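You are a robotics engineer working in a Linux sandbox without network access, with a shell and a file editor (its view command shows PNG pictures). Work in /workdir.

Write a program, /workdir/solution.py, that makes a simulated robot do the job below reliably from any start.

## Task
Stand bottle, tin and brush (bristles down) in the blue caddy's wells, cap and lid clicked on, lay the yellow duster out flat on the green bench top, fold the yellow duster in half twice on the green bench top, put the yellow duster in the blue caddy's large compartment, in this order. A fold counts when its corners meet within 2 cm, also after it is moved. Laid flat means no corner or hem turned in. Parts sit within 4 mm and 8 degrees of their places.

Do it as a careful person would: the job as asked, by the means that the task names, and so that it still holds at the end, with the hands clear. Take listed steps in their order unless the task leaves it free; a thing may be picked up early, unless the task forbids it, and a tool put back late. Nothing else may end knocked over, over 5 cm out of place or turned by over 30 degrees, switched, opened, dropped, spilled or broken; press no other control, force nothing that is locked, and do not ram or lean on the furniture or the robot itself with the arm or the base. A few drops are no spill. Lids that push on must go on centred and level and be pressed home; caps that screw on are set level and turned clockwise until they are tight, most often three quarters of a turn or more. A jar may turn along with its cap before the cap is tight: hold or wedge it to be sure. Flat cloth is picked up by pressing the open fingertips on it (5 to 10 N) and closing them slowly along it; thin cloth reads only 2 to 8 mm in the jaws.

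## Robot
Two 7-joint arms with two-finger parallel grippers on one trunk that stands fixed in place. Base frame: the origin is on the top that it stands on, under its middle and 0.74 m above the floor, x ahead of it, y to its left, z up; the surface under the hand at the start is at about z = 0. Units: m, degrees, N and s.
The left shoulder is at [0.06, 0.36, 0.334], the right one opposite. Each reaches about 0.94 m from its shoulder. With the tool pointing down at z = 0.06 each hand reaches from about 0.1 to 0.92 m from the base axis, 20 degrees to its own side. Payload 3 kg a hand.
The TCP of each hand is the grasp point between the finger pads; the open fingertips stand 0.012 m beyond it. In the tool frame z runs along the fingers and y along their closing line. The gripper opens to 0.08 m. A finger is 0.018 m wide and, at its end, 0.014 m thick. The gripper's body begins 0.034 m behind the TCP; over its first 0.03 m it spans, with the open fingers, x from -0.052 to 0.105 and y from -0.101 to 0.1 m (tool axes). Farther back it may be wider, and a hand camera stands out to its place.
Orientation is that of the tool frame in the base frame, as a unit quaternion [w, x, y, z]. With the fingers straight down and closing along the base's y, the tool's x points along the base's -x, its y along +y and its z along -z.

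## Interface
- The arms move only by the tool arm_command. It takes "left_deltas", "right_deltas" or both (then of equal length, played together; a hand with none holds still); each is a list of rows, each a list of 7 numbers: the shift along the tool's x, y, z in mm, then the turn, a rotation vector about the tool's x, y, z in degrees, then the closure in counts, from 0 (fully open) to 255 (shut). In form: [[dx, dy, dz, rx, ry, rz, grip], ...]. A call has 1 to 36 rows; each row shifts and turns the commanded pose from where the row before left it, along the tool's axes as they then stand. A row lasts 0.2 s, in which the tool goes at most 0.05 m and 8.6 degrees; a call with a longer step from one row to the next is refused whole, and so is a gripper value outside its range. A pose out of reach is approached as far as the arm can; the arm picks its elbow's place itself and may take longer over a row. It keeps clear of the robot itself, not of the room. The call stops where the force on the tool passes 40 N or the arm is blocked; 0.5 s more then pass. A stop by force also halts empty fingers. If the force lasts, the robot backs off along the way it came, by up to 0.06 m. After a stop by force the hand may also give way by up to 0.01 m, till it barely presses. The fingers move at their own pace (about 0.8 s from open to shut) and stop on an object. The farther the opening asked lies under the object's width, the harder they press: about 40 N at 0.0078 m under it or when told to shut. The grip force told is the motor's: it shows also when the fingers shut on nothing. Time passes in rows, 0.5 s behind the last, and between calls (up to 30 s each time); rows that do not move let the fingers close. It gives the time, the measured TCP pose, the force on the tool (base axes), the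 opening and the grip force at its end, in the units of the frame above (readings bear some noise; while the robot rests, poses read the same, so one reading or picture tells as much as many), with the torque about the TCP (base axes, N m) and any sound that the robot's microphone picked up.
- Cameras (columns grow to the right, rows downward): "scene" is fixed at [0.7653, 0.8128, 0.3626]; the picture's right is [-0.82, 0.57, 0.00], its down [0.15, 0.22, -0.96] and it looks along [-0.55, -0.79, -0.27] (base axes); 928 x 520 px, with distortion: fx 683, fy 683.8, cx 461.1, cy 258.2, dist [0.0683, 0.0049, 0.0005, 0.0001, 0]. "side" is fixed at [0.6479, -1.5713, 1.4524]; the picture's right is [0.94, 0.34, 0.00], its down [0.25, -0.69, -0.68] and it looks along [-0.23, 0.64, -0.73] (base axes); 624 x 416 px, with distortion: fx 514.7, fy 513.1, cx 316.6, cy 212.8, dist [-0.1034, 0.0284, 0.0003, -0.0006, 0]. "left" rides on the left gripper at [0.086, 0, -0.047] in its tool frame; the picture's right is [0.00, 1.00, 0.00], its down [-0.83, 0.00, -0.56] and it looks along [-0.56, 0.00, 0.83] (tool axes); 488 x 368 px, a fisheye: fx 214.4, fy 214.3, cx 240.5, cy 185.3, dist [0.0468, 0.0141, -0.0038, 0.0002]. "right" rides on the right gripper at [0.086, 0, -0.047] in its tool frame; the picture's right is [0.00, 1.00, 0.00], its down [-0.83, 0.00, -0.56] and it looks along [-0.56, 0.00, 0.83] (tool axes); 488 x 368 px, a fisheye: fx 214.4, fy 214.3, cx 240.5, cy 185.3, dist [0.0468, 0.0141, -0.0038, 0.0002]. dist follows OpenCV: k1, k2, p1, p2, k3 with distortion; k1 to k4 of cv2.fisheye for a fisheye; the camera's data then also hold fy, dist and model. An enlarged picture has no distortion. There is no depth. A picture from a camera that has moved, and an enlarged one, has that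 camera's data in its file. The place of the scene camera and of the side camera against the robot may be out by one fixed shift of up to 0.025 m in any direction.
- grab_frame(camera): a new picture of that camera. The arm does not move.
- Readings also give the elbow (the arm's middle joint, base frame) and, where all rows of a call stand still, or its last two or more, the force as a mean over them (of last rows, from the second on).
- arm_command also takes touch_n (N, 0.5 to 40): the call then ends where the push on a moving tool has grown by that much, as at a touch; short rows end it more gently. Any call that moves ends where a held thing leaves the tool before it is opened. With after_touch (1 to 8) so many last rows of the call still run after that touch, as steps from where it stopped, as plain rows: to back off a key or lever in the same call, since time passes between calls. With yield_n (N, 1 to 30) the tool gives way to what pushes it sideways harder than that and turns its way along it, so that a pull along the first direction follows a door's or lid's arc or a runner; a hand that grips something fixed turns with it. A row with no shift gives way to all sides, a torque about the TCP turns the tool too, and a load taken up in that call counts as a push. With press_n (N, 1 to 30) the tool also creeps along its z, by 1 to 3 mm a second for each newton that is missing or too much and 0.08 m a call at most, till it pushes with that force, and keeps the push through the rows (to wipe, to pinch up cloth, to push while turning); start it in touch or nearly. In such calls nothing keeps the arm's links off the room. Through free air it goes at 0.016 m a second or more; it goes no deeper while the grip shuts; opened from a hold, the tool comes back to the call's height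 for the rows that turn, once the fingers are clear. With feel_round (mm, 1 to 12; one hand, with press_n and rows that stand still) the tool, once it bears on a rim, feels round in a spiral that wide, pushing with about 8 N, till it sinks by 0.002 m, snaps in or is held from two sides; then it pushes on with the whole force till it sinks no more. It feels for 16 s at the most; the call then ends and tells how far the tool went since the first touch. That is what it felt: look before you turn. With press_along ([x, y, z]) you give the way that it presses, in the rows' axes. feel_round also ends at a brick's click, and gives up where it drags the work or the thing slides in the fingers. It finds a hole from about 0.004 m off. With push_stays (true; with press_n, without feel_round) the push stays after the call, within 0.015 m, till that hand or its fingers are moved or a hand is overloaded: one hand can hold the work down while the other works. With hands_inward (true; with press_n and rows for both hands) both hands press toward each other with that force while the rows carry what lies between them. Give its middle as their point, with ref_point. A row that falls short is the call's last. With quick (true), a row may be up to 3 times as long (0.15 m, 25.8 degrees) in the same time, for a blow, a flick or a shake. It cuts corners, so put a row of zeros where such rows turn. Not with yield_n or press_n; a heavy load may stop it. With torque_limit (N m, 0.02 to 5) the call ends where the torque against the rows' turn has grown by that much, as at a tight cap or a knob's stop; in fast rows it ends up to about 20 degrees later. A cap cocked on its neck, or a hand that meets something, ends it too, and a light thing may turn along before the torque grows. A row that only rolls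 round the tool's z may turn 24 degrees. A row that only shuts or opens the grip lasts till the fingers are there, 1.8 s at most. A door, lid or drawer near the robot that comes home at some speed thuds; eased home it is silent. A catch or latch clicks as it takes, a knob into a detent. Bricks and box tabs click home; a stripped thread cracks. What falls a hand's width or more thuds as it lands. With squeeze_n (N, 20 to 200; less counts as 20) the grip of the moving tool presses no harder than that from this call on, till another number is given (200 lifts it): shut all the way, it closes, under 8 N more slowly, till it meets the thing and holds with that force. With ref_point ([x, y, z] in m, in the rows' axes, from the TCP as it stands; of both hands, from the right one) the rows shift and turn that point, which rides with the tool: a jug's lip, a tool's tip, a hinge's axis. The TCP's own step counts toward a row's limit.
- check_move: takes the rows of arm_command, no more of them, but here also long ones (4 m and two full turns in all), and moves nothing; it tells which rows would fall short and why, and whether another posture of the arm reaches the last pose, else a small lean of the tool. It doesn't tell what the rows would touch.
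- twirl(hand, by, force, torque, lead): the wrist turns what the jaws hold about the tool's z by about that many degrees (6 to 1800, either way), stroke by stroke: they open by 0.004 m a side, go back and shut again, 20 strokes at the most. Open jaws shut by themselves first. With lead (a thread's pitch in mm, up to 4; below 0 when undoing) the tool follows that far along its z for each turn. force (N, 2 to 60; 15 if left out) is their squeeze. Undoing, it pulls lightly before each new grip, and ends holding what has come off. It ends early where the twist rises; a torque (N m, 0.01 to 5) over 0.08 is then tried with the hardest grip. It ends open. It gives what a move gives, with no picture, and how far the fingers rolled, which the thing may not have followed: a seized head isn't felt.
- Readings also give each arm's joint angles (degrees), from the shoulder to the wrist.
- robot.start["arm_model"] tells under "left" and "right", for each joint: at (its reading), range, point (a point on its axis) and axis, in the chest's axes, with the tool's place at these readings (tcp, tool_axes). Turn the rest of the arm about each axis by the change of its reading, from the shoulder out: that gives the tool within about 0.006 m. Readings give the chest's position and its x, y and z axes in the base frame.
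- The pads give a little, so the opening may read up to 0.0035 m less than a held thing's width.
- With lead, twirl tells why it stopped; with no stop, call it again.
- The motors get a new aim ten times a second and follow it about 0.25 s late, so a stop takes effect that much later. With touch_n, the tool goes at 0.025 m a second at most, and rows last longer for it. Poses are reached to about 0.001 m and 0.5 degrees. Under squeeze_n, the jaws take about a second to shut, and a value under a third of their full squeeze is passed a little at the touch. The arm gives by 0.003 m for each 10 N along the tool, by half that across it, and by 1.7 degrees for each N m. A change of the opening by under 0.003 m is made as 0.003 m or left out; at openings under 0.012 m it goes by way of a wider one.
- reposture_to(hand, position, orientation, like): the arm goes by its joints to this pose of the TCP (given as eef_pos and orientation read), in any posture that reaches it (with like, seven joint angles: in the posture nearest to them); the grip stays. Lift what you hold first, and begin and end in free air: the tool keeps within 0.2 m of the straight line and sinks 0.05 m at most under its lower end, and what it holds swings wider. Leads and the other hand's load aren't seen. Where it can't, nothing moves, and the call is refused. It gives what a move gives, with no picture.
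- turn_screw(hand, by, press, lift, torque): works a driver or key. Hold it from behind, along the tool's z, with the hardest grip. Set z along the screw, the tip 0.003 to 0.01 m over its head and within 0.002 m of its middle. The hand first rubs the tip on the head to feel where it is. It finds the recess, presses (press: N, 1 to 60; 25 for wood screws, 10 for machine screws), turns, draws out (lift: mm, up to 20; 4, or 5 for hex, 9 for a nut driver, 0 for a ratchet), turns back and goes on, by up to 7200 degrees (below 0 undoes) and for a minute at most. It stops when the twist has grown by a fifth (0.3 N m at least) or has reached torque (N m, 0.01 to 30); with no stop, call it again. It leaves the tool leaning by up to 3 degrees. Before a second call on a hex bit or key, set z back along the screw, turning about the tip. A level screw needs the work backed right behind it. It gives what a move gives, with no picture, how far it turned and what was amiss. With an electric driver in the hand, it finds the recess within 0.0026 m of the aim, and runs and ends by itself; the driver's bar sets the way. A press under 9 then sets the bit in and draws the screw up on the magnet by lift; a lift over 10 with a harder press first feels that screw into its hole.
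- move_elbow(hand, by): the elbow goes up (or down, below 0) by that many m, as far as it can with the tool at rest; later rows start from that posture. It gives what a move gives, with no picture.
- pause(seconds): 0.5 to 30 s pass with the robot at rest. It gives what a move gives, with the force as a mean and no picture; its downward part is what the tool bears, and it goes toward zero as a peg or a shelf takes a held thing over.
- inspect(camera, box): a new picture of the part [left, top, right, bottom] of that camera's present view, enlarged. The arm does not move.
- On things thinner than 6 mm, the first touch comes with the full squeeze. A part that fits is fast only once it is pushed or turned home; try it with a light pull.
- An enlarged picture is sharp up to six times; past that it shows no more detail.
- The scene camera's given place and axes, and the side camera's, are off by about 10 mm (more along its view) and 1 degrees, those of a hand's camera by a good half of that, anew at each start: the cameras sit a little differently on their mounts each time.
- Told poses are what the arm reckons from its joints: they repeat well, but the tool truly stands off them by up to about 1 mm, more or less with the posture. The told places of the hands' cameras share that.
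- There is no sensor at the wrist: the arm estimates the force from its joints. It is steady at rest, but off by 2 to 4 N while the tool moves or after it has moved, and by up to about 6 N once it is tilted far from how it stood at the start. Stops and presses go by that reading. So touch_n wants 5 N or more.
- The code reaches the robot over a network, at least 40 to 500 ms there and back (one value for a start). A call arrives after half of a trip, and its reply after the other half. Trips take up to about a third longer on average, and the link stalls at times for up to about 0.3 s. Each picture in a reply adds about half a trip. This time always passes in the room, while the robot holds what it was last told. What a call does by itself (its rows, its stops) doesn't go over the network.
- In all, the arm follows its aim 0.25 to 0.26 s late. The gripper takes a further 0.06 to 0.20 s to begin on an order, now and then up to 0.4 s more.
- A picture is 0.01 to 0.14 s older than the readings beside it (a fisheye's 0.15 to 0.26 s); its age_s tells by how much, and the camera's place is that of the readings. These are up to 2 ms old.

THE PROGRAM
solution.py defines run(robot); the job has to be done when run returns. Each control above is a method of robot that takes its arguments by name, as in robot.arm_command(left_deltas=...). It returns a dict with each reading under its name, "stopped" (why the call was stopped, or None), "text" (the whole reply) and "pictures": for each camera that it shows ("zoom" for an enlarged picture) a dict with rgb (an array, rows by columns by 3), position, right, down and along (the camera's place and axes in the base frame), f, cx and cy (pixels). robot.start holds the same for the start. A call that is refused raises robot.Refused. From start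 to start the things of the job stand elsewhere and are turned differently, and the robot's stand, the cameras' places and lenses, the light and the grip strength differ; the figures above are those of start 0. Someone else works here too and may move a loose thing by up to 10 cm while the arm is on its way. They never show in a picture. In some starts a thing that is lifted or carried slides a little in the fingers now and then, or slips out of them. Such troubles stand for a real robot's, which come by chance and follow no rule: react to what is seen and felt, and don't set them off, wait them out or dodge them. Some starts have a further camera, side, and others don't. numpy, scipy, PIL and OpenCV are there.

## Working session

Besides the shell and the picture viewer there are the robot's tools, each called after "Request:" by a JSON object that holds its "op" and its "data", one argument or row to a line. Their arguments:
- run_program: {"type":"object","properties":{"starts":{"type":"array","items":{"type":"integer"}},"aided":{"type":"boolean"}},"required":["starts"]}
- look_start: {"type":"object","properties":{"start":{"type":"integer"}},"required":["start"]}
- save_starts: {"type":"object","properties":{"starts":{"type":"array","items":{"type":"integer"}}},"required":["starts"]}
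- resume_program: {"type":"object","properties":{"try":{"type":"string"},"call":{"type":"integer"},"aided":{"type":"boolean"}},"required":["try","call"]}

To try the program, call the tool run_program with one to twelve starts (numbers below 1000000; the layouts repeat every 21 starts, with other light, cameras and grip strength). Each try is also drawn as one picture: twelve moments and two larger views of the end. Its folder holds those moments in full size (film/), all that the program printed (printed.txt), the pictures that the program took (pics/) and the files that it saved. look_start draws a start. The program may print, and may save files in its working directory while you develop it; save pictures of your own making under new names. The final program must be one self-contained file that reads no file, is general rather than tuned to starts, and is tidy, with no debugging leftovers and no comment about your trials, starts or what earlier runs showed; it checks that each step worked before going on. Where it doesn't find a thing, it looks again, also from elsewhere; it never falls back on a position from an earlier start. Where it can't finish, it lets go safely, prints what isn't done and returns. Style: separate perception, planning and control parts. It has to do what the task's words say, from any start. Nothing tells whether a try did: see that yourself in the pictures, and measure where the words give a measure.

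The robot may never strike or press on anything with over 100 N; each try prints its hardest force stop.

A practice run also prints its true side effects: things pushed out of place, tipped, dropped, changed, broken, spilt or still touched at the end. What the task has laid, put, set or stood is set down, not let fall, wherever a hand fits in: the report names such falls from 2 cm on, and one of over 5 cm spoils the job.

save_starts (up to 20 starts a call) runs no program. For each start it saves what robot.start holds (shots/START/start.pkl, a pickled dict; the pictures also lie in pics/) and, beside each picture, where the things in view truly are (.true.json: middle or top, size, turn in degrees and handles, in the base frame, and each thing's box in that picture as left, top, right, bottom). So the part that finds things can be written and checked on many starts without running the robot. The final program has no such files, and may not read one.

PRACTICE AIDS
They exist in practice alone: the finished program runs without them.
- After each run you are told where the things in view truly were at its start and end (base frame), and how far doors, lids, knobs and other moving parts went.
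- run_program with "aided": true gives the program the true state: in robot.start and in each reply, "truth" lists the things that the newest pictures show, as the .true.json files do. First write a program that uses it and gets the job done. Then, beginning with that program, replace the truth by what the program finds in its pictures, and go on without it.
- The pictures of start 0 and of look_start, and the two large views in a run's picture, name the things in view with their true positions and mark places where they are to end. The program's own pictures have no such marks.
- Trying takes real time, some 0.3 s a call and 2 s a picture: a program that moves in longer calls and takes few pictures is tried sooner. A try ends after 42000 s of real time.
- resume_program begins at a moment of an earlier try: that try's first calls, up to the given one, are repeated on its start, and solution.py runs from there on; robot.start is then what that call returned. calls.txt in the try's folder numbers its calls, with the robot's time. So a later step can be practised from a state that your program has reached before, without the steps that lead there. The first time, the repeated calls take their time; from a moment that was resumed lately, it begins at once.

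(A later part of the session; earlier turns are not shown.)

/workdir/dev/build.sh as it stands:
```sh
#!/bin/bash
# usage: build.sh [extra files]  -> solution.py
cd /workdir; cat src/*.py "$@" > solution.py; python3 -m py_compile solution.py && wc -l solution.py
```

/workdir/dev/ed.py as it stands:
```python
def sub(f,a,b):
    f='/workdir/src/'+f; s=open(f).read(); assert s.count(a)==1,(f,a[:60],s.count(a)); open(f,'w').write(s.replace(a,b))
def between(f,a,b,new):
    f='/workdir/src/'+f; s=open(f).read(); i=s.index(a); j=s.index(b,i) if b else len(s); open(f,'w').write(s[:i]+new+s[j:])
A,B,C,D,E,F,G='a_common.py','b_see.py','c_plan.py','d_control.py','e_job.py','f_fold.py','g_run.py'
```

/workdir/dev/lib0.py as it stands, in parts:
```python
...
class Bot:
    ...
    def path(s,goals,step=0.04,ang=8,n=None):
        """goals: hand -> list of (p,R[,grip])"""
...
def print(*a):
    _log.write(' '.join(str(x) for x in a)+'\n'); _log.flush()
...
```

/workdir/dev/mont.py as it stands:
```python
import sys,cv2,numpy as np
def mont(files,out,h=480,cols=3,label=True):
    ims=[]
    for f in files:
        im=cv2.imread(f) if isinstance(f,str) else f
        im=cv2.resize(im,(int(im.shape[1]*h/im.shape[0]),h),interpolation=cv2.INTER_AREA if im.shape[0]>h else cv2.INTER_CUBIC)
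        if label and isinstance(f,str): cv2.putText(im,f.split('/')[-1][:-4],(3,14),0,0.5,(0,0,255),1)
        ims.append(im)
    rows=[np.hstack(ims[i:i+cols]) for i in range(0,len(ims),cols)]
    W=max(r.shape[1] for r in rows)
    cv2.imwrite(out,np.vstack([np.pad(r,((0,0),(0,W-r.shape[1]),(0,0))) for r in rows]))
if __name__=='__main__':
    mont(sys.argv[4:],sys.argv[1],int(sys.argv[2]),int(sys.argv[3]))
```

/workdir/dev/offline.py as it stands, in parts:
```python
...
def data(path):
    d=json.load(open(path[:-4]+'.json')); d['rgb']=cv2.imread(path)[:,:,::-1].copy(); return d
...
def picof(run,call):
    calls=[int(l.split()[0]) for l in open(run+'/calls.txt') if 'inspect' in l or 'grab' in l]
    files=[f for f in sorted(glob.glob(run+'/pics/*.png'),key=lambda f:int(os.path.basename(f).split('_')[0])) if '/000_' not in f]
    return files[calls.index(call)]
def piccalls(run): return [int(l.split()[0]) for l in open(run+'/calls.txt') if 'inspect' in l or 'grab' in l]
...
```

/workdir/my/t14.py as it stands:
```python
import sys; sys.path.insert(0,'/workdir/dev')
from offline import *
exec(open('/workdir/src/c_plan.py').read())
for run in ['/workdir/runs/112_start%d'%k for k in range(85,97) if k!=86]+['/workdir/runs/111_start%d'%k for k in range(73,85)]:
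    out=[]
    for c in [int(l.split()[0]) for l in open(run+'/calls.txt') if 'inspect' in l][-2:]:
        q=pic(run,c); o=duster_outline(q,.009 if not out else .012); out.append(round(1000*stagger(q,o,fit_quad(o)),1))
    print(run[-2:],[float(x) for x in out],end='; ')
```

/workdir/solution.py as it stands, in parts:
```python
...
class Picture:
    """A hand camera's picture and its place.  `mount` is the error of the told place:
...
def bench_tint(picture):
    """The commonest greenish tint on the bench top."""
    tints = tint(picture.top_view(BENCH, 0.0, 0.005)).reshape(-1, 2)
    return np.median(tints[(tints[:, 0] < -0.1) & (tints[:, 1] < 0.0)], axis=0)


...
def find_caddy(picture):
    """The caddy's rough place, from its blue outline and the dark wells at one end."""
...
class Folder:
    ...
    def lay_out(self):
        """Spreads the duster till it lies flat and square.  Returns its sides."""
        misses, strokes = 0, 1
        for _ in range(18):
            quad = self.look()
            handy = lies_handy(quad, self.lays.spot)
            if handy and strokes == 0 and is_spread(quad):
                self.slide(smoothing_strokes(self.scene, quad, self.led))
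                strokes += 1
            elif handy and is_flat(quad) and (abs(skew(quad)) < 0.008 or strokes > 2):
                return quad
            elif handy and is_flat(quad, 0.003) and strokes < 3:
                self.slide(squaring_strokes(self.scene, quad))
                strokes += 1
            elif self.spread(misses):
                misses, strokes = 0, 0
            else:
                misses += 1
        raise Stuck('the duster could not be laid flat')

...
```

```bash
cd /workdir && grep -vE "^  #|^      T" runs/118_start105/log.txt | cut -c1-260; grep -E "^  #" runs/118_start105/log.txt | cut -c1-170 | head -70
```

```text
>> stow (.)
   REL  [[9, -5, -5, 1], [3, -1, -2, 1], [8, 2, -3, -6]] at [0.181 0.192 0.008] max3 18 max2 15
   QUAD [[0.176, 0.189], [0.329, 0.199], [0.318, 0.34], [0.175, 0.335]] sides [154. 141. 143. 146.] dent 6 skew 1
   = stagger [] 0.0125
   = in_compartment [] False
>> take (., {right:(0.3092, 0.3049, 0.0210, 94.7657, 0, -2.7000, 0.0380)}, 8)
   = duster_is_gone [] False
     STOP stopped in row 9 (right hand): the held thing left the tool; the commanded pose is now the measured 
     STOP stopped in row 1 (right hand): the held thing left the tool; the commanded pose is now the measured 
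<< take  False
   REL  [[14, -7, -6, -1], [5, 0, -4, -1], [6, 4, -4, -6]] at [0.18  0.183 0.01 ] max3 25 max2 22
   QUAD [[0.176, 0.179], [0.324, 0.204], [0.298, 0.342], [0.157, 0.323]] sides [151. 140. 142. 145.] dent 5 skew -2
   = stagger [] 0.0215
   = in_compartment [] False
>> take (., {right:(0.2906, 0.3057, 0.0210, 100.9388, 0, -2.7000, 0.0380)}, 8)
   = duster_is_gone [] False
     STOP stopped in row 1 (right hand): the held thing left the tool; the commanded pose is now the measured 
<< take  False
   REL  [[18, -7, -7, -3], [15, -4, -8, -4], [5, 3, -2, -4]] at [0.198 0.17  0.008] max3 35 max2 34
   QUAD [[0.191, 0.163], [0.338, 0.228], [0.274, 0.348], [0.141, 0.299]] sides [160. 135. 142. 145.] dent 5 skew -7
   = stagger [] 0.0315
   = in_compartment [] False
>> take (., {right:(0.2775, 0.3109, 0.0210, 118.2349, 0, -2.7000, 0.0380)}, 8)
   = duster_is_gone [] False
<< take  False
   REL  [[14, -7, -5, -2], [15, -4, -8, -3], [5, 2, -3, -5]] at [0.203 0.16  0.008] max3 31 max2 30
   QUAD [[0.199, 0.153], [0.332, 0.235], [0.254, 0.346], [0.131, 0.28]] sides [157. 135. 139. 145.] dent 6 skew -5
   = stagger [] 0.0295
   = in_compartment [] False
>> take (., {right:(0.2624, 0.3100, 0.0210, 125.1310, 0, -2.7000, 0.0380)}, 8)
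   = duster_is_gone [] False
<< take  False
   REL  [[14, -8, -5, -2], [17, -5, -9, -3], [6, 2, -3, -5]] at [0.203 0.144 0.008] max3 34 max2 32
   QUAD [[0.199, 0.136], [0.323, 0.235], [0.227, 0.333], [0.116, 0.256]] sides [159. 137. 135. 145.] dent 6 skew -9
<< stow  False
stow False
  #1 t330.7 w2329 swing l [0.0998 0.5397 0.2201] [-34.9  -0.   -0.2] F [ 0.  1. -4.] gap 0.0 gf 19 q [  2 -16   6 155   2  41 -74]
  #2 t332.5 w2335 r [0.2923 0.3076 0.3264] [130.2  19.9   0.2] F [-1. -0.  1.] gap 0.0795 gf 0 q [ 52   5  -2 111 -12  80 -32]
  #3 grab_frame
  #4 inspect
  #5 inspect
  #6 t336.6 w2353 r [0.1478 0.2524 0.1267] [130.6  19.6   0. ] F [-0. -0.  1.] gap 0.0795 gf 0 q [ 62  18   3 126  -9  56 -14]
  #7 inspect
  #8 t339.3 w2362 swing r [0.3116 0.2654 0.1405] [94.7 -0.  -2.8] F [-2.  1.  2.] gap 0.0795 gf 0 q [ 48   8  -4 142   7  31 -12]
  #9 t341.7 w2369 r [0.3102 0.3047 0.0592] [94.8 -0.  -2.8] F [-1.  1.  1.] gap 0.0376 gf 0 q [ 46  24  -2 133   9  24 -14]
  #10 grab_frame
  #11 t343.4 w2379 r [0.3098 0.3047 0.0211] [94.8  0.1 -2.8] F [-1.  1.  2.] gap 0.0376 gf 0 q [ 45  30  -1 131  10  19 -15]
  #12 t346.1 w2428 r [0.3001 0.305  0.0156] [95.  -0.1 -2.6] F [-1. -0.  2.] gap 0.0139 gf 1 q [ 46  31  -1 131  10  18 -14]
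  #13 t347.6 w2458 r [0.2983 0.3058 0.0166] [95.  -0.1 -2.6] F [-1.  1.  2.] gap 0.0086 gf 3 q [ 46  31  -1 131  10  19 -14]
  #14 t348.7 w2479 r [0.2955 0.305  0.0171] [95.  -0.1 -2.6] F [-0.  1. -1.] gap 0.0033 gf 0 q [ 47  31  -1 131  10  19 -14]
  #15 t349.7 w2494 r [0.2959 0.3053 0.0182] [95.  -0.1 -2.6] F [-0.  0. -2.] gap 0.0033 gf 0 q [ 47  30  -1 131  10  19 -14]
  #16 t351.7 w2516 r [0.2975 0.3044 0.0625] [95.  -0.1 -2.6] F [-1. -0.  0.] gap 0.0343 gf 0 q [ 47  24  -2 133   8  24 -12]
  #17 t352.9 w2521 r [0.3006 0.2757 0.1607] [95.  -0.2 -2.6] F [-2. -0.  1.] gap 0.0343 gf 0 q [ 47   6  -3 140   5  34 -10]
  #18 t354.9 w2528 r [0.2034 0.3087 0.3259] [135.1  19.9  -0.2] F [-2. -1.  1.] gap 0.0795 gf 0 q [ 54   7   5 108 -11  82 -28]
  #19 grab_frame
  #20 inspect
  #21 inspect
  #22 t358.7 w2543 r [0.1452 0.2383 0.126 ] [135.1  20.1  -0.3] F [-2.  0.  0.] gap 0.0795 gf 0 q [ 60  16   6 128 -12  55 -16]
  #23 inspect
  #24 t360.9 w2553 swing r [0.2982 0.2664 0.1404] [100.7   0.1  -2.7] F [-1.  0.  0.] gap 0.0795 gf 0 q [ 34   8  10 141   2  32 -14]
  #25 t362.6 w2559 r [0.2903 0.3061 0.0594] [101.4  -0.2  -2.8] F [-2. -1. -0.] gap 0.038 gf 0 q [ 36  25   9 133  -2  24 -11]
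  #26 grab_frame
  #27 t364.2 w2567 r [0.2913 0.3055 0.0209] [101.   -0.1  -2.8] F [-1.  1.  1.] gap 0.038 gf 0 q [ 37  30   8 131  -3  19 -10]
  #28 t366.8 w2606 r [0.2799 0.3046 0.0147] [100.7  -0.3  -2.8] F [1. 1. 8.] gap 0.0152 gf 4 q [ 38  31   7 131  -3  18  -8]
  #29 t368.9 w2642 r [0.2778 0.3049 0.0163] [100.6  -0.3  -2.7] F [-1.  1.  4.] gap 0.0092 gf 1 q [ 38  31   7 131  -3  18  -8]
  #30 t370.0 w2660 r [0.2778 0.3046 0.0167] [100.6  -0.3  -2.8] F [-2.  1.  2.] gap 0.0092 gf 1 q [ 38  31   7 131  -3  18  -8]
  #31 t371.5 w2693 r [0.2762 0.3043 0.0178] [100.6  -0.3  -2.7] F [-0.  1.  2.] gap 0.0036 gf 6 q [ 38  31   7 131  -3  18  -8]
  #32 t373.5 w2730 r [0.2782 0.3044 0.0624] [100.6  -0.4  -2.8] F [-2.  1.  0.] gap 0.0337 gf 0 q [ 37  24   9 133  -2  23  -8]
  #33 t374.7 w2734 r [0.2831 0.2754 0.1604] [100.6  -0.5  -2.7] F [-1. -1.  0.] gap 0.0337 gf 0 q [ 34   6  12 140   3  34 -12]
  #34 t376.8 w2742 r [0.1924 0.3064 0.3263] [134.9  20.   -0.2] F [-1.  1. -0.] gap 0.0799 gf 0 q [ 41   8  20 108 -12  83 -25]
  #35 grab_frame
  #36 inspect
  #37 inspect
  #38 t380.4 w2759 r [0.1617 0.2224 0.1259] [135.3  20.3   0.2] F [-1. -0.  2.] gap 0.0799 gf 0 q [ 44  14  21 132 -17  54 -13]
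  #39 inspect
  #40 t382.8 w2769 swing r [0.2963 0.2761 0.14  ] [118.2   0.   -3. ] F [ 0. -0.  1.] gap 0.0799 gf 0 q [ 51  10  -6 139   6  33 -34]
  #41 t384.4 w2775 r [0.2778 0.3108 0.0605] [118.2   0.1  -2.2] F [-3. -0.  1.] gap 0.0376 gf 0 q [ 51  25  -3 131   8  25 -33]
  #42 grab_frame
  #43 t386.1 w2787 r [0.278  0.3108 0.0204] [118.2   0.   -2.9] F [-2.  1.  0.] gap 0.0376 gf 0 q [ 49  31  -2 129   9  21 -34]
  #44 t388.6 w2838 r [0.2687 0.3073 0.0149] [118.1  -0.4  -2.8] F [1. 0. 9.] gap 0.0152 gf 2 q [ 49  31  -1 130  10  20 -34]
  #45 t390.2 w2867 r [0.266  0.3062 0.0148] [118.3  -0.4  -2.6] F [-1.  1.  7.] gap 0.0092 gf 3 q [ 50  31  -1 130   9  20 -33]
  #46 t391.7 w2897 r [0.2649 0.3049 0.0152] [118.2  -0.4  -2.7] F [-0.  2.  6.] gap 0.0043 gf 7 q [ 50  31  -1 130   9  19 -33]
  #47 t394.2 w2952 r [0.2657 0.3039 0.058 ] [118.3  -0.3  -2.7] F [-2. -0.  0.] gap 0.0343 gf 0 q [ 50  24  -2 132   8  24 -32]
  #48 t395.6 w2958 r [0.2807 0.278  0.1597] [118.3  -0.2  -2.9] F [-1.  0.  1.] gap 0.0343 gf 0 q [ 49   7  -3 138   5  36 -31]
  #49 t397.4 w2965 r [0.1898 0.3028 0.327 ] [135.  20.  -0.] F [-0.  1. -2.] gap 0.0795 gf 0 q [ 56   7   4 108 -10  82 -26]
  #50 grab_frame
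  #51 inspect
  #52 inspect
  #53 t401.1 w2985 r [0.1679 0.2123 0.1258] [135.1  20.   -0. ] F [-2. -1.  1.] gap 0.0795 gf 0 q [ 61  12   3 135 -12  52 -17]
  #54 inspect
  #55 t403.9 w2998 swing r [0.2852 0.2775 0.1399] [125.3  -0.   -2.7] F [-3.  0.  1.] gap 0.0795 gf 0 q [ 40  10   6 138   2  33 -36]
  #56 t406.3 w3008 r [0.2623 0.3103 0.0608] [124.8   0.1  -2.8] F [-1. -0.  1.] gap 0.0383 gf 0 q [ 43  25   6 131   0  26 -32]
  #57 grab_frame
  #58 t408.0 w3020 r [0.2625 0.3101 0.0204] [125.2   0.1  -2.8] F [-2.  1.  2.] gap 0.0383 gf 0 q [ 43  31   5 129  -1  21 -32]
  #59 t410.5 w3077 r [0.2535 0.3038 0.0147] [125.4  -0.3  -2.8] F [0. 2. 6.] gap 0.0152 gf 3 q [ 43  31   6 130  -1  20 -31]
  #60 t412.1 w3121 r [0.2514 0.3022 0.015 ] [125.3  -0.1  -2.4] F [-0.  2.  5.] gap 0.0092 gf 3 q [ 44  31   5 131  -2  19 -30]
  #61 t413.6 w3164 r [0.2495 0.301  0.0152] [125.3   0.1  -2.6] F [-0.  1.  3.] gap 0.0043 gf 6 q [ 44  31   5 131  -1  20 -30]
  #62 t415.4 w3208 r [0.2517 0.3016 0.059 ] [125.3  -0.1  -2.6] F [-1.  1. -0.] gap 0.0343 gf 0 q [ 43  24   6 132  -1  24 -31]
  #63 t416.6 w3213 r [0.2688 0.2769 0.1601] [125.3  -0.2  -2.5] F [-3. -1.  1.] gap 0.0343 gf 0 q [ 40   7   8 138   2  36 -34]
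  #64 t418.4 w3220 r [0.1836 0.2959 0.3256] [134.8  20.1  -0.4] F [-0. -0.  1.] gap 0.0795 gf 0 q [ 47   7  14 109 -11  83 -25]
  #65 grab_frame
  #66 inspect
  #67 inspect
  #68 t422.0 w3239 r [0.1678 0.1966 0.1261] [135.2  20.   -0. ] F [-1.  0.  0.] gap 0.0795 gf 0 q [ 48  10  16 138 -14  51 -14]
  #69 inspect
```

```bash
cd /workdir; sed -e "s/for run in .*/for run in ['\/workdir\/runs\/112_start%d'%k for k in range(85,97) if k!=86]+['\/workdir\/runs\/111_start%d'%k for k in range(73,85)]+['\/workdir\/runs\/115_start%d'%k for k in range(97,108) if k!=105]:/" -e "s/run\[-2:\]/run.split('start')[-1]/" my/t14.py > my/t14b.py; OMP_NUM_THREADS=1 python my/t14b.py; echo; for d in runs/115_start*; do echo -n "$(basename $d):$(wc -l < $d/calls.txt) "; done
```

```text
85 [4.0, 8.0]; 87 [5.5, 10.0]; 88 [5.5, 9.5]; 89 [6.5, 11.0]; 90 [5.5, 11.0]; 91 [4.5, 7.5]; 92 [4.5, 6.0]; 93 [6.5, 7.5]; 94 [7.5, 10.5]; 95 [0.0, 12.5]; 96 [9.0, 11.5]; 73 [6.0, 9.5]; 74 [5.5, 9.0]; 75 [10.5, 14.5]; 76 [6.0, 9.0]; 77 [5.0, 9.0]; 78 [5.0, 6.0]; 79 [5.5, 11.5]; 80 [6.0, 12.0]; 81 [5.0, 9.0]; 82 [8.5, 10.5]; 83 [5.0, 16.5]; 84 [4.5, 11.0]; 97 [4.5, 10.0]; 98 [5.5, 10.0]; 99 [4.5, 8.0]; 100 [5.5, 8.5]; 101 [5.5, 6.5]; 102 [4.5, 6.0]; 103 [7.0, 8.0]; 104 [8.0, 10.5]; 106 [5.0, 9.5]; 107 [7.0, 10.5]; 
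115_start100:195 115_start101:260 115_start102:205 115_start103:359 115_start104:214 115_start105:428 115_start106:204 115_start107:221 115_start108:195 115_start97:297 115_start98:285 115_start99:191 
```

```bash
cd /workdir && python - <<'EOF'
import sys; sys.path.insert(0,'dev')
from ed import *
sub(F,'for _ in range(18):','for _ in range(45):')
EOF
bash dev/build.sh && cp solution.py my/clean_119.py && rm -rf src_bak_119 && cp -r src src_bak_119 && diff my/clean_115.py solution.py; grep -nE "open\(|pickle|print\(|truth|import " solution.py; awk 'length>130' solution.py | wc -l; python -m pyflakes solution.py 2>&1 | head
python - <<'EOF'
# offline smoke test of get_ready's new loop on start 108's own pictures
exec(open('/workdir/dev/offline.py').read())
run='/workdir/runs/115_start108'
P=[Picture(data(picof(run,c)),np.zeros(6)) for c in piccalls(run)[:7]]; P[0].cast=bench_tint(P[0]); caddy=find_caddy(P[0])
for fit in filter(None,(calibrate(P,caddy,w) for w in (0.04,0.06,0.02))):
    m,c=fit; print(m,c,P[0].origin); break
print('narrow only ->',calibrate(P,caddy,0.02))
EOF
```

```text
1932 solution.py
364,365c364,366
< def calibrate(pictures, caddy):
<     """Fits the camera's mount and the caddy's place to pictures from several sides."""
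---
> def calibrate(pictures, caddy, widest):
>     """Fits the camera's mount and the caddy's place to an overview and to close pictures from several sides,
>     looking for edges ever nearer to where they should be.  None unless each close picture bears the fit out."""
373c374
<     for reach in (0.02, 0.01, 0.005, 0.002, 0.0015, 0.001):
---
>     for reach in (widest, 0.02, 0.01, 0.005, 0.002, 0.0015, 0.001):
380c381,382
<     return values[:6], apply(values), np.median(np.abs(residuals(values)))
---
>     place = apply(values)
>     return (values[:6], place) if min(len(match(place)) for match in matches[1:]) > 0.38 * len(CADDY_POINTS) else None
1464,1467c1466,1468
<             self.eye.mount, self.scene.caddy, misfit = calibrate(pictures, caddy)
<             if misfit < 0.0005:
<                 self.note_heap(overview)
<                 return
---
>             for fit in filter(None, (calibrate(pictures, caddy, widest) for widest in (0.04, 0.06, 0.02))):
>                 self.eye.mount, self.scene.caddy = fit
>                 return self.note_heap(overview)
1590c1591
<         A part that is askew is tried another way after each miss."""
---
>         After misses it is tried another way."""
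1597c1598
<             first = 0 if self.scene.parts[name].upright else 3 * (misses % 3)
---
>             first = 4 * (misses // 2 % 3) if self.scene.parts[name].upright else 3 * (misses % 3)
1842c1843
<         for _ in range(18):
---
>         for _ in range(45):
6:from collections import namedtuple
7:from itertools import chain, combinations, islice, product
9:import cv2
10:import numpy as np
11:from scipy.spatial import cKDTree
12:from scipy.spatial.transform import Rotation
1932:        print(f'Stopped, since {reason}. Not done: {"; ".join(undone)}.')
0
python3.13: No module named pyflakes
[ 0.0035 -0.0061 -0.0011  0.0137  0.0082  0.0091] Place(u=np.float64(0.6199657138231771), v=np.float64(0.23978257472293693), z=0.0, yaw=np.float64(0.23841534839083484), tilt=0.0, roll=0.0) [0.3971 0.1928 0.4197]
narrow only -> None
```

Request:
{"op": "run_program", "data": {
  "starts": [109,110,111,112,113,114,115,116,117,118,119,120],
  "aided": false
}}

```text
start 109: the program ran to its end; ended at 345 s after 202 calls; force stops 0; side effects: none; picture: runs/119_start109/film.png
truly, at the start (base frame, m): spray bottle middle [0.025, 0.18, 0.051], turned 133.0 degrees; polish tin middle [0.111, 0.212, 0.025], turned 133.0 degrees; grille brush middle [0.219, 0.311, 0.025], turned 133.0 degrees; teal cap middle [0.081, 0.135, 0.02], turned 133.0 degrees; red lid middle [0.17, 0.267, 0.014], turned 133.0 degrees; yellow duster middle [0.354, -0.015, 0.019], its own corners [[0.332, -0.123, 0.001], [0.287, -0.022, 0.001], [0.302, -0.011, 0.013], [0.46, -0.025, 0.001]], 25% lying open; green bench top top [0.248, -0.177, 0.0], turned 135.0 degrees; blue caddy's large compartment top [0.636, -0.24, 0.004], turned 135.0 degrees; blue caddy middle [0.608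, -0.269, 0.013], turned 135.0 degrees
truly, at the end (base frame, m): spray bottle middle [0.588, -0.395, 0.047], turned 132.0 degrees; polish tin middle [0.544, -0.351, 0.021], turned 16.0 degrees; grille brush middle [0.491, -0.298, 0.021], turned -45.0 degrees; teal cap middle [0.588, -0.395, 0.084], turned 134.0 degrees; red lid middle [0.544, -0.351, 0.037], turned 8.0 degrees; yellow duster middle [0.637, -0.251, 0.008], its own corners [[0.547, -0.236, 0.023], [0.539, -0.224, 0.012], [0.538, -0.226, 0.008], [0.541, -0.229, 0.007]], 27% lying open; green bench top top [0.248, -0.177, 0.0], turned 135.0 degrees; blue caddy's large compartment top [0.636, -0.241, 0.004], turned 135.0 degrees; blue caddy middle [0.608, -0.269, 0.013], turned 135.0 degrees; care kit board middle [0.133, 0.233, 0.004], turned 133.0 degrees
truly, parts that move: brown postal box left front ear turns from 90 (shut) to 0 (open) degrees: -0 at the start, -0 to -0 on the way, -0 at the end; brown postal box inner wall turns from 90 (shut) to 0 (open) degrees: 0 at the start, 0 to 0 on the way, 0 at the end; brown postal box wall top turns from 90 (shut) to 0 (open) degrees: -0 at the start, -0 to -0 on the way, -0 at the end; brown postal box front wall turns from 90 (shut) to 0 (open) degrees: -0 at the start, -0 to -0 on the way, -0 at the end; brown postal box right front ear turns from 90 (shut) to 0 (open) degrees: -0 at the start, -0 to -0 on the way, -0 at the end

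start 110: the program ran to its end; ended at 377 s after 205 calls; force stops 0; side effects: none; picture: runs/119_start110/film.png
truly, at the start (base frame, m): spray bottle middle [0.027, 0.168, 0.051], turned 130.0 degrees; polish tin middle [0.115, 0.195, 0.025], turned 130.0 degrees; grille brush middle [0.227, 0.289, 0.025], turned 130.0 degrees; teal cap middle [0.08, 0.12, 0.02], turned 130.0 degrees; red lid middle [0.176, 0.246, 0.014], turned 130.0 degrees; yellow duster middle [0.354, -0.015, 0.019], its own corners [[0.332, -0.123, 0.001], [0.287, -0.022, 0.001], [0.302, -0.011, 0.013], [0.46, -0.025, 0.001]], 25% lying open; green bench top top [0.248, -0.177, 0.0], turned 135.0 degrees; blue caddy's large compartment top [0.636, -0.24, 0.004], turned 135.0 degrees; blue caddy middle [0.608, -0.269, 0.013], turned 135.0 degrees
truly, at the end (base frame, m): spray bottle middle [0.588, -0.394, 0.047], turned 139.0 degrees; polish tin middle [0.543, -0.35, 0.021], turned 1.0 degrees; grille brush middle [0.491, -0.299, 0.021], turned -45.0 degrees; teal cap middle [0.588, -0.394, 0.084], turned 129.0 degrees; red lid middle [0.543, -0.35, 0.037], turned 6.0 degrees; yellow duster middle [0.636, -0.245, 0.008], its own corners [[0.545, -0.226, 0.017], [0.545, -0.222, 0.025], [0.539, -0.216, 0.009], [0.54, -0.219, 0.007]], 26% lying open; green bench top top [0.248, -0.177, 0.0], turned 135.0 degrees; blue caddy's large compartment top [0.636, -0.24, 0.004], turned 135.0 degrees; blue caddy middle [0.608, -0.269, 0.013], turned 135.0 degrees; care kit board middle [0.138, 0.215, 0.004], turned 130.0 degrees

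start 111: the program ran to its end; ended at 369 s after 283 calls; force stops 0; side effects: none; picture: runs/119_start111/film.png
truly, at the start (base frame, m): spray bottle middle [0.029, 0.164, 0.051], turned 136.0 degrees; polish tin middle [0.114, 0.2, 0.025], turned 136.0 degrees; grille brush middle [0.216, 0.305, 0.025], turned 136.0 degrees; teal cap middle [0.087, 0.122, 0.02], turned 136.0 degrees; red lid middle [0.17, 0.258, 0.014], turned 136.0 degrees; yellow duster middle [0.354, -0.015, 0.019], its own corners [[0.332, -0.123, 0.001], [0.287, -0.022, 0.001], [0.302, -0.011, 0.013], [0.46, -0.025, 0.001]], 25% lying open; green bench top top [0.247, -0.177, 0.0], turned 135.0 degrees; blue caddy's large compartment top [0.636, -0.24, 0.004], turned 135.0 degrees; blue caddy middle [0.608, -0.269, 0.013], turned 135.0 degrees
truly, at the end (base frame, m): spray bottle middle [0.588, -0.394, 0.047], turned 135.0 degrees; polish tin middle [0.543, -0.35, 0.021], turned 6.0 degrees; grille brush middle [0.491, -0.298, 0.021], turned -45.0 degrees; teal cap middle [0.588, -0.394, 0.084], turned 98.0 degrees; red lid middle [0.543, -0.35, 0.037], turned 10.0 degrees; yellow duster middle [0.638, -0.243, 0.008], its own corners [[0.547, -0.217, 0.014], [0.543, -0.209, 0.01], [0.541, -0.214, 0.008], [0.543, -0.216, 0.006]], 27% lying open; green bench top top [0.247, -0.177, 0.0], turned 135.0 degrees; blue caddy's large compartment top [0.636, -0.241, 0.004], turned 135.0 degrees; blue caddy middle [0.608, -0.269, 0.013], turned 135.0 degrees; care kit board middle [0.135, 0.222, 0.004], turned 136.0 degrees

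start 112: the program ran to its end; ended at 464 s after 270 calls; force stops 0; side effects: none; picture: runs/119_start112/film.png
truly, at the start (base frame, m): spray bottle middle [0.016, 0.148, 0.051], turned 136.0 degrees; polish tin middle [0.1, 0.184, 0.025], turned 136.0 degrees; grille brush middle [0.203, 0.288, 0.025], turned 136.0 degrees; teal cap middle [0.074, 0.106, 0.02], turned 136.0 degrees; red lid middle [0.156, 0.241, 0.014], turned 136.0 degrees; yellow duster middle [0.354, -0.015, 0.019], its own corners [[0.332, -0.123, 0.001], [0.287, -0.022, 0.001], [0.302, -0.011, 0.013], [0.46, -0.025, 0.001]], 25% lying open; green bench top top [0.247, -0.177, 0.0], turned 135.0 degrees; blue caddy's large compartment top [0.636, -0.24, 0.004], turned 135.0 degrees; blue caddy middle [0.608, -0.269, 0.013], turned 135.0 degrees
truly, at the end (base frame, m): spray bottle middle [0.589, -0.394, 0.047], turned 135.0 degrees; polish tin middle [0.544, -0.35, 0.021], turned -5.0 degrees; grille brush middle [0.492, -0.298, 0.021], turned 135.0 degrees; teal cap middle [0.589, -0.394, 0.084], turned 136.0 degrees; red lid middle [0.544, -0.35, 0.037], turned 10.0 degrees; yellow duster middle [0.635, -0.243, 0.008], its own corners [[0.537, -0.214, 0.011], [0.545, -0.226, 0.023], [0.539, -0.216, 0.005], [0.541, -0.219, 0.01]], 26% lying open; green bench top top [0.247, -0.177, 0.0], turned 135.0 degrees; blue caddy's large compartment top [0.637, -0.24, 0.004], turned 135.0 degrees; blue caddy middle [0.608, -0.269, 0.013], turned 135.0 degrees; care kit board middle [0.121, 0.206, 0.004], turned 136.0 degrees

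start 113: the program ran to its end; ended at 474 s after 274 calls; force stops 0; side effects: none; picture: runs/119_start113/film.png
truly, at the start (base frame, m): spray bottle middle [0.05, 0.149, 0.051], turned 134.0 degrees; polish tin middle [0.136, 0.182, 0.025], turned 134.0 degrees; grille brush middle [0.241, 0.283, 0.025], turned 134.0 degrees; teal cap middle [0.106, 0.105, 0.02], turned 134.0 degrees; red lid middle [0.194, 0.238, 0.014], turned 134.0 degrees; yellow duster middle [0.354, -0.015, 0.019], its own corners [[0.332, -0.123, 0.001], [0.287, -0.022, 0.001], [0.302, -0.011, 0.013], [0.46, -0.025, 0.001]], 25% lying open; green bench top top [0.248, -0.177, 0.0], turned 135.0 degrees; blue caddy's large compartment top [0.636, -0.24, 0.004], turned 135.0 degrees; blue caddy middle [0.608, -0.269, 0.013], turned 135.0 degrees
truly, at the end (base frame, m): spray bottle middle [0.588, -0.395, 0.047], turned 133.0 degrees; polish tin middle [0.545, -0.35, 0.021], turned -10.0 degrees; grille brush middle [0.492, -0.299, 0.021], turned -45.0 degrees; teal cap middle [0.588, -0.395, 0.084], turned -70.0 degrees; red lid middle [0.545, -0.35, 0.037], turned 11.0 degrees; yellow duster middle [0.64, -0.251, 0.008], its own corners [[0.547, -0.236, 0.016], [0.542, -0.231, 0.018], [0.54, -0.23, 0.007], [0.543, -0.232, 0.005]], 27% lying open; green bench top top [0.248, -0.177, 0.0], turned 135.0 degrees; blue caddy's large compartment top [0.637, -0.24, 0.004], turned 135.0 degrees; blue caddy middle [0.609, -0.269, 0.013], turned 135.0 degrees; care kit board middle [0.157, 0.203, 0.004], turned 134.0 degrees

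start 114: the program ran to its end; ended at 349 s after 205 calls; force stops 0; side effects: none; picture: runs/119_start114/film.png
truly, at the start (base frame, m): spray bottle middle [0.017, 0.141, 0.051], turned 139.0 degrees; polish tin middle [0.1, 0.182, 0.025], turned 139.0 degrees; grille brush middle [0.196, 0.292, 0.025], turned 139.0 degrees; teal cap middle [0.077, 0.102, 0.02], turned 139.0 degrees; red lid middle [0.153, 0.242, 0.014], turned 139.0 degrees; yellow duster middle [0.354, -0.015, 0.019], its own corners [[0.332, -0.123, 0.001], [0.287, -0.022, 0.001], [0.302, -0.011, 0.013], [0.46, -0.025, 0.001]], 25% lying open; green bench top top [0.248, -0.177, 0.0], turned 135.0 degrees; blue caddy's large compartment top [0.636, -0.24, 0.004], turned 135.0 degrees; blue caddy middle [0.608, -0.269, 0.013], turned 135.0 degrees
truly, at the end (base frame, m): spray bottle middle [0.591, -0.394, 0.047], turned 145.0 degrees; polish tin middle [0.546, -0.35, 0.021], turned 9.0 degrees; grille brush middle [0.493, -0.299, 0.021], turned -44.0 degrees; teal cap middle [0.591, -0.394, 0.084], turned 139.0 degrees; red lid middle [0.546, -0.35, 0.037], turned 13.0 degrees; yellow duster middle [0.637, -0.249, 0.008], its own corners [[0.546, -0.236, 0.012], [0.539, -0.224, 0.011], [0.538, -0.229, 0.009], [0.54, -0.231, 0.007]], 27% lying open; green bench top top [0.248, -0.177, 0.0], turned 135.0 degrees; blue caddy's large compartment top [0.638, -0.24, 0.004], turned 135.0 degrees; blue caddy middle [0.61, -0.268, 0.013], turned 135.0 degrees; care kit board middle [0.12, 0.205, 0.004], turned 139.0 degrees

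start 115: the program ran to its end; ended at 407 s after 341 calls; force stops 0; side effects: none; picture: runs/119_start115/film.png
truly, at the start (base frame, m): spray bottle middle [0.02, 0.147, 0.051], turned 135.0 degrees; polish tin middle [0.105, 0.183, 0.025], turned 135.0 degrees; grille brush middle [0.208, 0.286, 0.025], turned 135.0 degrees; teal cap middle [0.078, 0.104, 0.02], turned 135.0 degrees; red lid middle [0.161, 0.239, 0.014], turned 135.0 degrees; yellow duster middle [0.354, -0.015, 0.019], its own corners [[0.332, -0.123, 0.001], [0.287, -0.022, 0.001], [0.302, -0.011, 0.013], [0.46, -0.025, 0.001]], 25% lying open; green bench top top [0.247, -0.177, 0.0], turned 135.0 degrees; blue caddy's large compartment top [0.636, -0.24, 0.004], turned 135.0 degrees; blue caddy middle [0.608, -0.269, 0.013], turned 135.0 degrees
truly, at the end (base frame, m): spray bottle middle [0.586, -0.396, 0.047], turned 124.0 degrees; polish tin middle [0.542, -0.352, 0.021], turned 6.0 degrees; grille brush middle [0.492, -0.301, 0.021], turned -45.0 degrees; teal cap middle [0.586, -0.396, 0.084], turned 172.0 degrees; red lid middle [0.542, -0.352, 0.037], turned -20.0 degrees; yellow duster middle [0.626, -0.259, 0.008], its own corners [[0.536, -0.259, 0.012], [0.526, -0.248, 0.015], [0.524, -0.251, 0.007], [0.526, -0.251, 0.006]], 26% lying open; green bench top top [0.247, -0.177, 0.0], turned 135.0 degrees; blue caddy's large compartment top [0.635, -0.242, 0.004], turned 135.0 degrees; blue caddy middle [0.607, -0.27, 0.013], turned 135.0 degrees; care kit board middle [0.126, 0.204, 0.004], turned 135.0 degrees

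start 116: the program ran to its end; ended at 371 s after 207 calls; force stops 0; side effects: none; picture: runs/119_start116/film.png
truly, at the start (base frame, m): spray bottle middle [0.005, 0.155, 0.051], turned 130.0 degrees; polish tin middle [0.092, 0.184, 0.025], turned 130.0 degrees; grille brush middle [0.204, 0.278, 0.025], turned 130.0 degrees; teal cap middle [0.058, 0.108, 0.02], turned 130.0 degrees; red lid middle [0.153, 0.235, 0.014], turned 130.0 degrees; yellow duster middle [0.354, -0.015, 0.019], its own corners [[0.332, -0.123, 0.001], [0.287, -0.022, 0.001], [0.302, -0.011, 0.013], [0.46, -0.025, 0.001]], 25% lying open; green bench top top [0.248, -0.177, 0.0], turned 135.0 degrees; blue caddy's large compartment top [0.636, -0.24, 0.004], turned 135.0 degrees; blue caddy middle [0.608, -0.269, 0.013], turned 135.0 degrees
truly, at the end (base frame, m): spray bottle middle [0.592, -0.393, 0.047], turned 139.0 degrees; polish tin middle [0.548, -0.35, 0.021], turned -1.0 degrees; grille brush middle [0.496, -0.299, 0.021], turned -44.0 degrees; teal cap middle [0.592, -0.393, 0.084], turned 131.0 degrees; red lid middle [0.548, -0.35, 0.037], turned 6.0 degrees; yellow duster middle [0.641, -0.246, 0.008], its own corners [[0.548, -0.227, 0.015], [0.545, -0.219, 0.012], [0.543, -0.22, 0.008], [0.545, -0.223, 0.006]], 27% lying open; green bench top top [0.248, -0.177, 0.0], turned 135.0 degrees; blue caddy's large compartment top [0.639, -0.239, 0.004], turned 136.0 degrees; blue caddy middle [0.611, -0.267, 0.013], turned 136.0 degrees; care kit board middle [0.115, 0.203, 0.004], turned 130.0 degrees

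start 117: the program ran to its end; ended at 711 s after 400 calls; force stops 1, the hardest at 40 N; side effects: none; picture: runs/119_start117/film.png
truly, at the start (base frame, m): spray bottle middle [0.048, 0.15, 0.051], turned 135.0 degrees; polish tin middle [0.132, 0.185, 0.025], turned 135.0 degrees; grille brush middle [0.235, 0.289, 0.025], turned 135.0 degrees; teal cap middle [0.105, 0.107, 0.02], turned 135.0 degrees; red lid middle [0.189, 0.242, 0.014], turned 135.0 degrees; yellow duster middle [0.354, -0.015, 0.019], its own corners [[0.332, -0.123, 0.001], [0.287, -0.022, 0.001], [0.302, -0.011, 0.013], [0.46, -0.025, 0.001]], 25% lying open; green bench top top [0.248, -0.177, 0.0], turned 135.0 degrees; blue caddy's large compartment top [0.636, -0.24, 0.004], turned 135.0 degrees; blue caddy middle [0.608, -0.269, 0.013], turned 135.0 degrees; care kit board middle [0.153, 0.207, 0.004], turned 135.0 degrees
truly, at the end (base frame, m): spray bottle middle [0.584, -0.397, 0.047], turned 139.0 degrees; polish tin middle [0.539, -0.352, 0.021], turned 13.0 degrees; grille brush middle [0.486, -0.303, 0.021], turned -44.0 degrees; teal cap middle [0.584, -0.397, 0.084], turned 135.0 degrees; red lid middle [0.539, -0.352, 0.037], turned 13.0 degrees; yellow duster middle [0.637, -0.252, 0.008], its own corners [[0.539, -0.232, 0.009], [0.539, -0.225, 0.018], [0.547, -0.239, 0.024], [0.541, -0.231, 0.007]], 26% lying open; green bench top top [0.248, -0.177, 0.0], turned 135.0 degrees; blue caddy's large compartment top [0.631, -0.243, 0.004], turned 135.0 degrees; blue caddy middle [0.603, -0.271, 0.013], turned 135.0 degrees; care kit board middle [0.153, 0.207, 0.004], turned 135.0 degrees

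start 118: the program ran to its end; ended at 484 s after 302 calls; force stops 1, the hardest at 40 N; side effects: none; picture: runs/119_start118/film.png
truly, at the start (base frame, m): spray bottle middle [0.029, 0.163, 0.051], turned 135.0 degrees; polish tin middle [0.113, 0.199, 0.025], turned 135.0 degrees; grille brush middle [0.216, 0.303, 0.025], turned 135.0 degrees; teal cap middle [0.086, 0.121, 0.02], turned 135.0 degrees; red lid middle [0.169, 0.256, 0.014], turned 135.0 degrees; yellow duster middle [0.354, -0.015, 0.019], its own corners [[0.332, -0.123, 0.001], [0.287, -0.022, 0.001], [0.302, -0.011, 0.013], [0.46, -0.025, 0.001]], 25% lying open; green bench top top [0.248, -0.177, 0.0], turned 135.0 degrees; blue caddy's large compartment top [0.636, -0.24, 0.004], turned 135.0 degrees; blue caddy middle [0.608, -0.269, 0.013], turned 135.0 degrees
truly, at the end (base frame, m): spray bottle middle [0.587, -0.396, 0.047], turned 145.0 degrees; polish tin middle [0.542, -0.351, 0.021], turned 27.0 degrees; grille brush middle [0.492, -0.301, 0.021], turned -45.0 degrees; teal cap middle [0.587, -0.396, 0.084], turned 166.0 degrees; red lid middle [0.542, -0.351, 0.037], turned 10.0 degrees; yellow duster middle [0.638, -0.249, 0.008], its own corners [[0.547, -0.229, 0.018], [0.542, -0.223, 0.02], [0.54, -0.221, 0.008], [0.543, -0.223, 0.006]], 27% lying open; green bench top top [0.248, -0.177, 0.0], turned 135.0 degrees; blue caddy's large compartment top [0.635, -0.242, 0.004], turned 135.0 degrees; blue caddy middle [0.607, -0.27, 0.013], turned 135.0 degrees; care kit board middle [0.134, 0.221, 0.004], turned 135.0 degrees

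start 119: the program ran to its end; ended at 340 s after 212 calls; force stops 0; side effects: none; picture: runs/119_start119/film.png
truly, at the start (base frame, m): spray bottle middle [0.011, 0.156, 0.051], turned 132.0 degrees; polish tin middle [0.097, 0.187, 0.025], turned 132.0 degrees; grille brush middle [0.207, 0.284, 0.025], turned 132.0 degrees; teal cap middle [0.065, 0.11, 0.02], turned 132.0 degrees; red lid middle [0.157, 0.24, 0.014], turned 132.0 degrees; yellow duster middle [0.354, -0.015, 0.019], its own corners [[0.332, -0.123, 0.001], [0.287, -0.022, 0.001], [0.302, -0.011, 0.013], [0.46, -0.025, 0.001]], 25% lying open; green bench top top [0.248, -0.177, 0.0], turned 135.0 degrees; blue caddy's large compartment top [0.636, -0.24, 0.004], turned 135.0 degrees; blue caddy middle [0.608, -0.269, 0.013], turned 135.0 degrees
truly, at the end (base frame, m): spray bottle middle [0.591, -0.393, 0.047], turned 132.0 degrees; polish tin middle [0.545, -0.349, 0.021], turned 14.0 degrees; grille brush middle [0.495, -0.298, 0.021], turned -45.0 degrees; teal cap middle [0.591, -0.393, 0.084], turned 133.0 degrees; red lid middle [0.545, -0.349, 0.037], turned 6.0 degrees; yellow duster middle [0.639, -0.242, 0.008], its own corners [[0.546, -0.217, 0.015], [0.542, -0.211, 0.01], [0.542, -0.215, 0.008], [0.543, -0.217, 0.006]], 27% lying open; green bench top top [0.248, -0.177, 0.0], turned 135.0 degrees; blue caddy's large compartment top [0.638, -0.239, 0.004], turned 135.0 degrees; blue caddy middle [0.61, -0.268, 0.013], turned 135.0 degrees; care kit board middle [0.12, 0.207, 0.004], turned 132.0 degrees

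start 120: the program ran to its end; ended at 614 s after 390 calls; force stops 2, the hardest at 47 N; side effects: none; picture: runs/119_start120/film.png
truly, at the start (base frame, m): spray bottle middle [0.037, 0.163, 0.051], turned 131.0 degrees; polish tin middle [0.124, 0.192, 0.025], turned 131.0 degrees; grille brush middle [0.234, 0.289, 0.025], turned 131.0 degrees; teal cap middle [0.092, 0.116, 0.02], turned 131.0 degrees; red lid middle [0.184, 0.245, 0.014], turned 131.0 degrees; yellow duster middle [0.354, -0.015, 0.019], its own corners [[0.332, -0.123, 0.001], [0.287, -0.022, 0.001], [0.302, -0.011, 0.013], [0.46, -0.025, 0.001]], 25% lying open; green bench top top [0.248, -0.177, 0.0], turned 135.0 degrees; blue caddy's large compartment top [0.636, -0.24, 0.004], turned 135.0 degrees; blue caddy middle [0.608, -0.269, 0.013], turned 135.0 degrees
truly, at the end (base frame, m): spray bottle middle [0.588, -0.4, 0.047], turned 127.0 degrees; polish tin middle [0.544, -0.355, 0.021], turned 16.0 degrees; grille brush middle [0.493, -0.305, 0.021], turned -46.0 degrees; teal cap middle [0.588, -0.4, 0.084], turned 69.0 degrees; red lid middle [0.544, -0.355, 0.037], turned 7.0 degrees; yellow duster middle [0.641, -0.253, 0.008], its own corners [[0.548, -0.238, 0.013], [0.544, -0.228, 0.019], [0.545, -0.226, 0.008], [0.545, -0.228, 0.007]], 27% lying open; green bench top top [0.248, -0.177, 0.0], turned 135.0 degrees; blue caddy's large compartment top [0.638, -0.246, 0.004], turned 134.0 degrees; blue caddy middle [0.61, -0.274, 0.013], turned 134.0 degrees; care kit board middle [0.147, 0.212, 0.004], turned 131.0 degrees
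```

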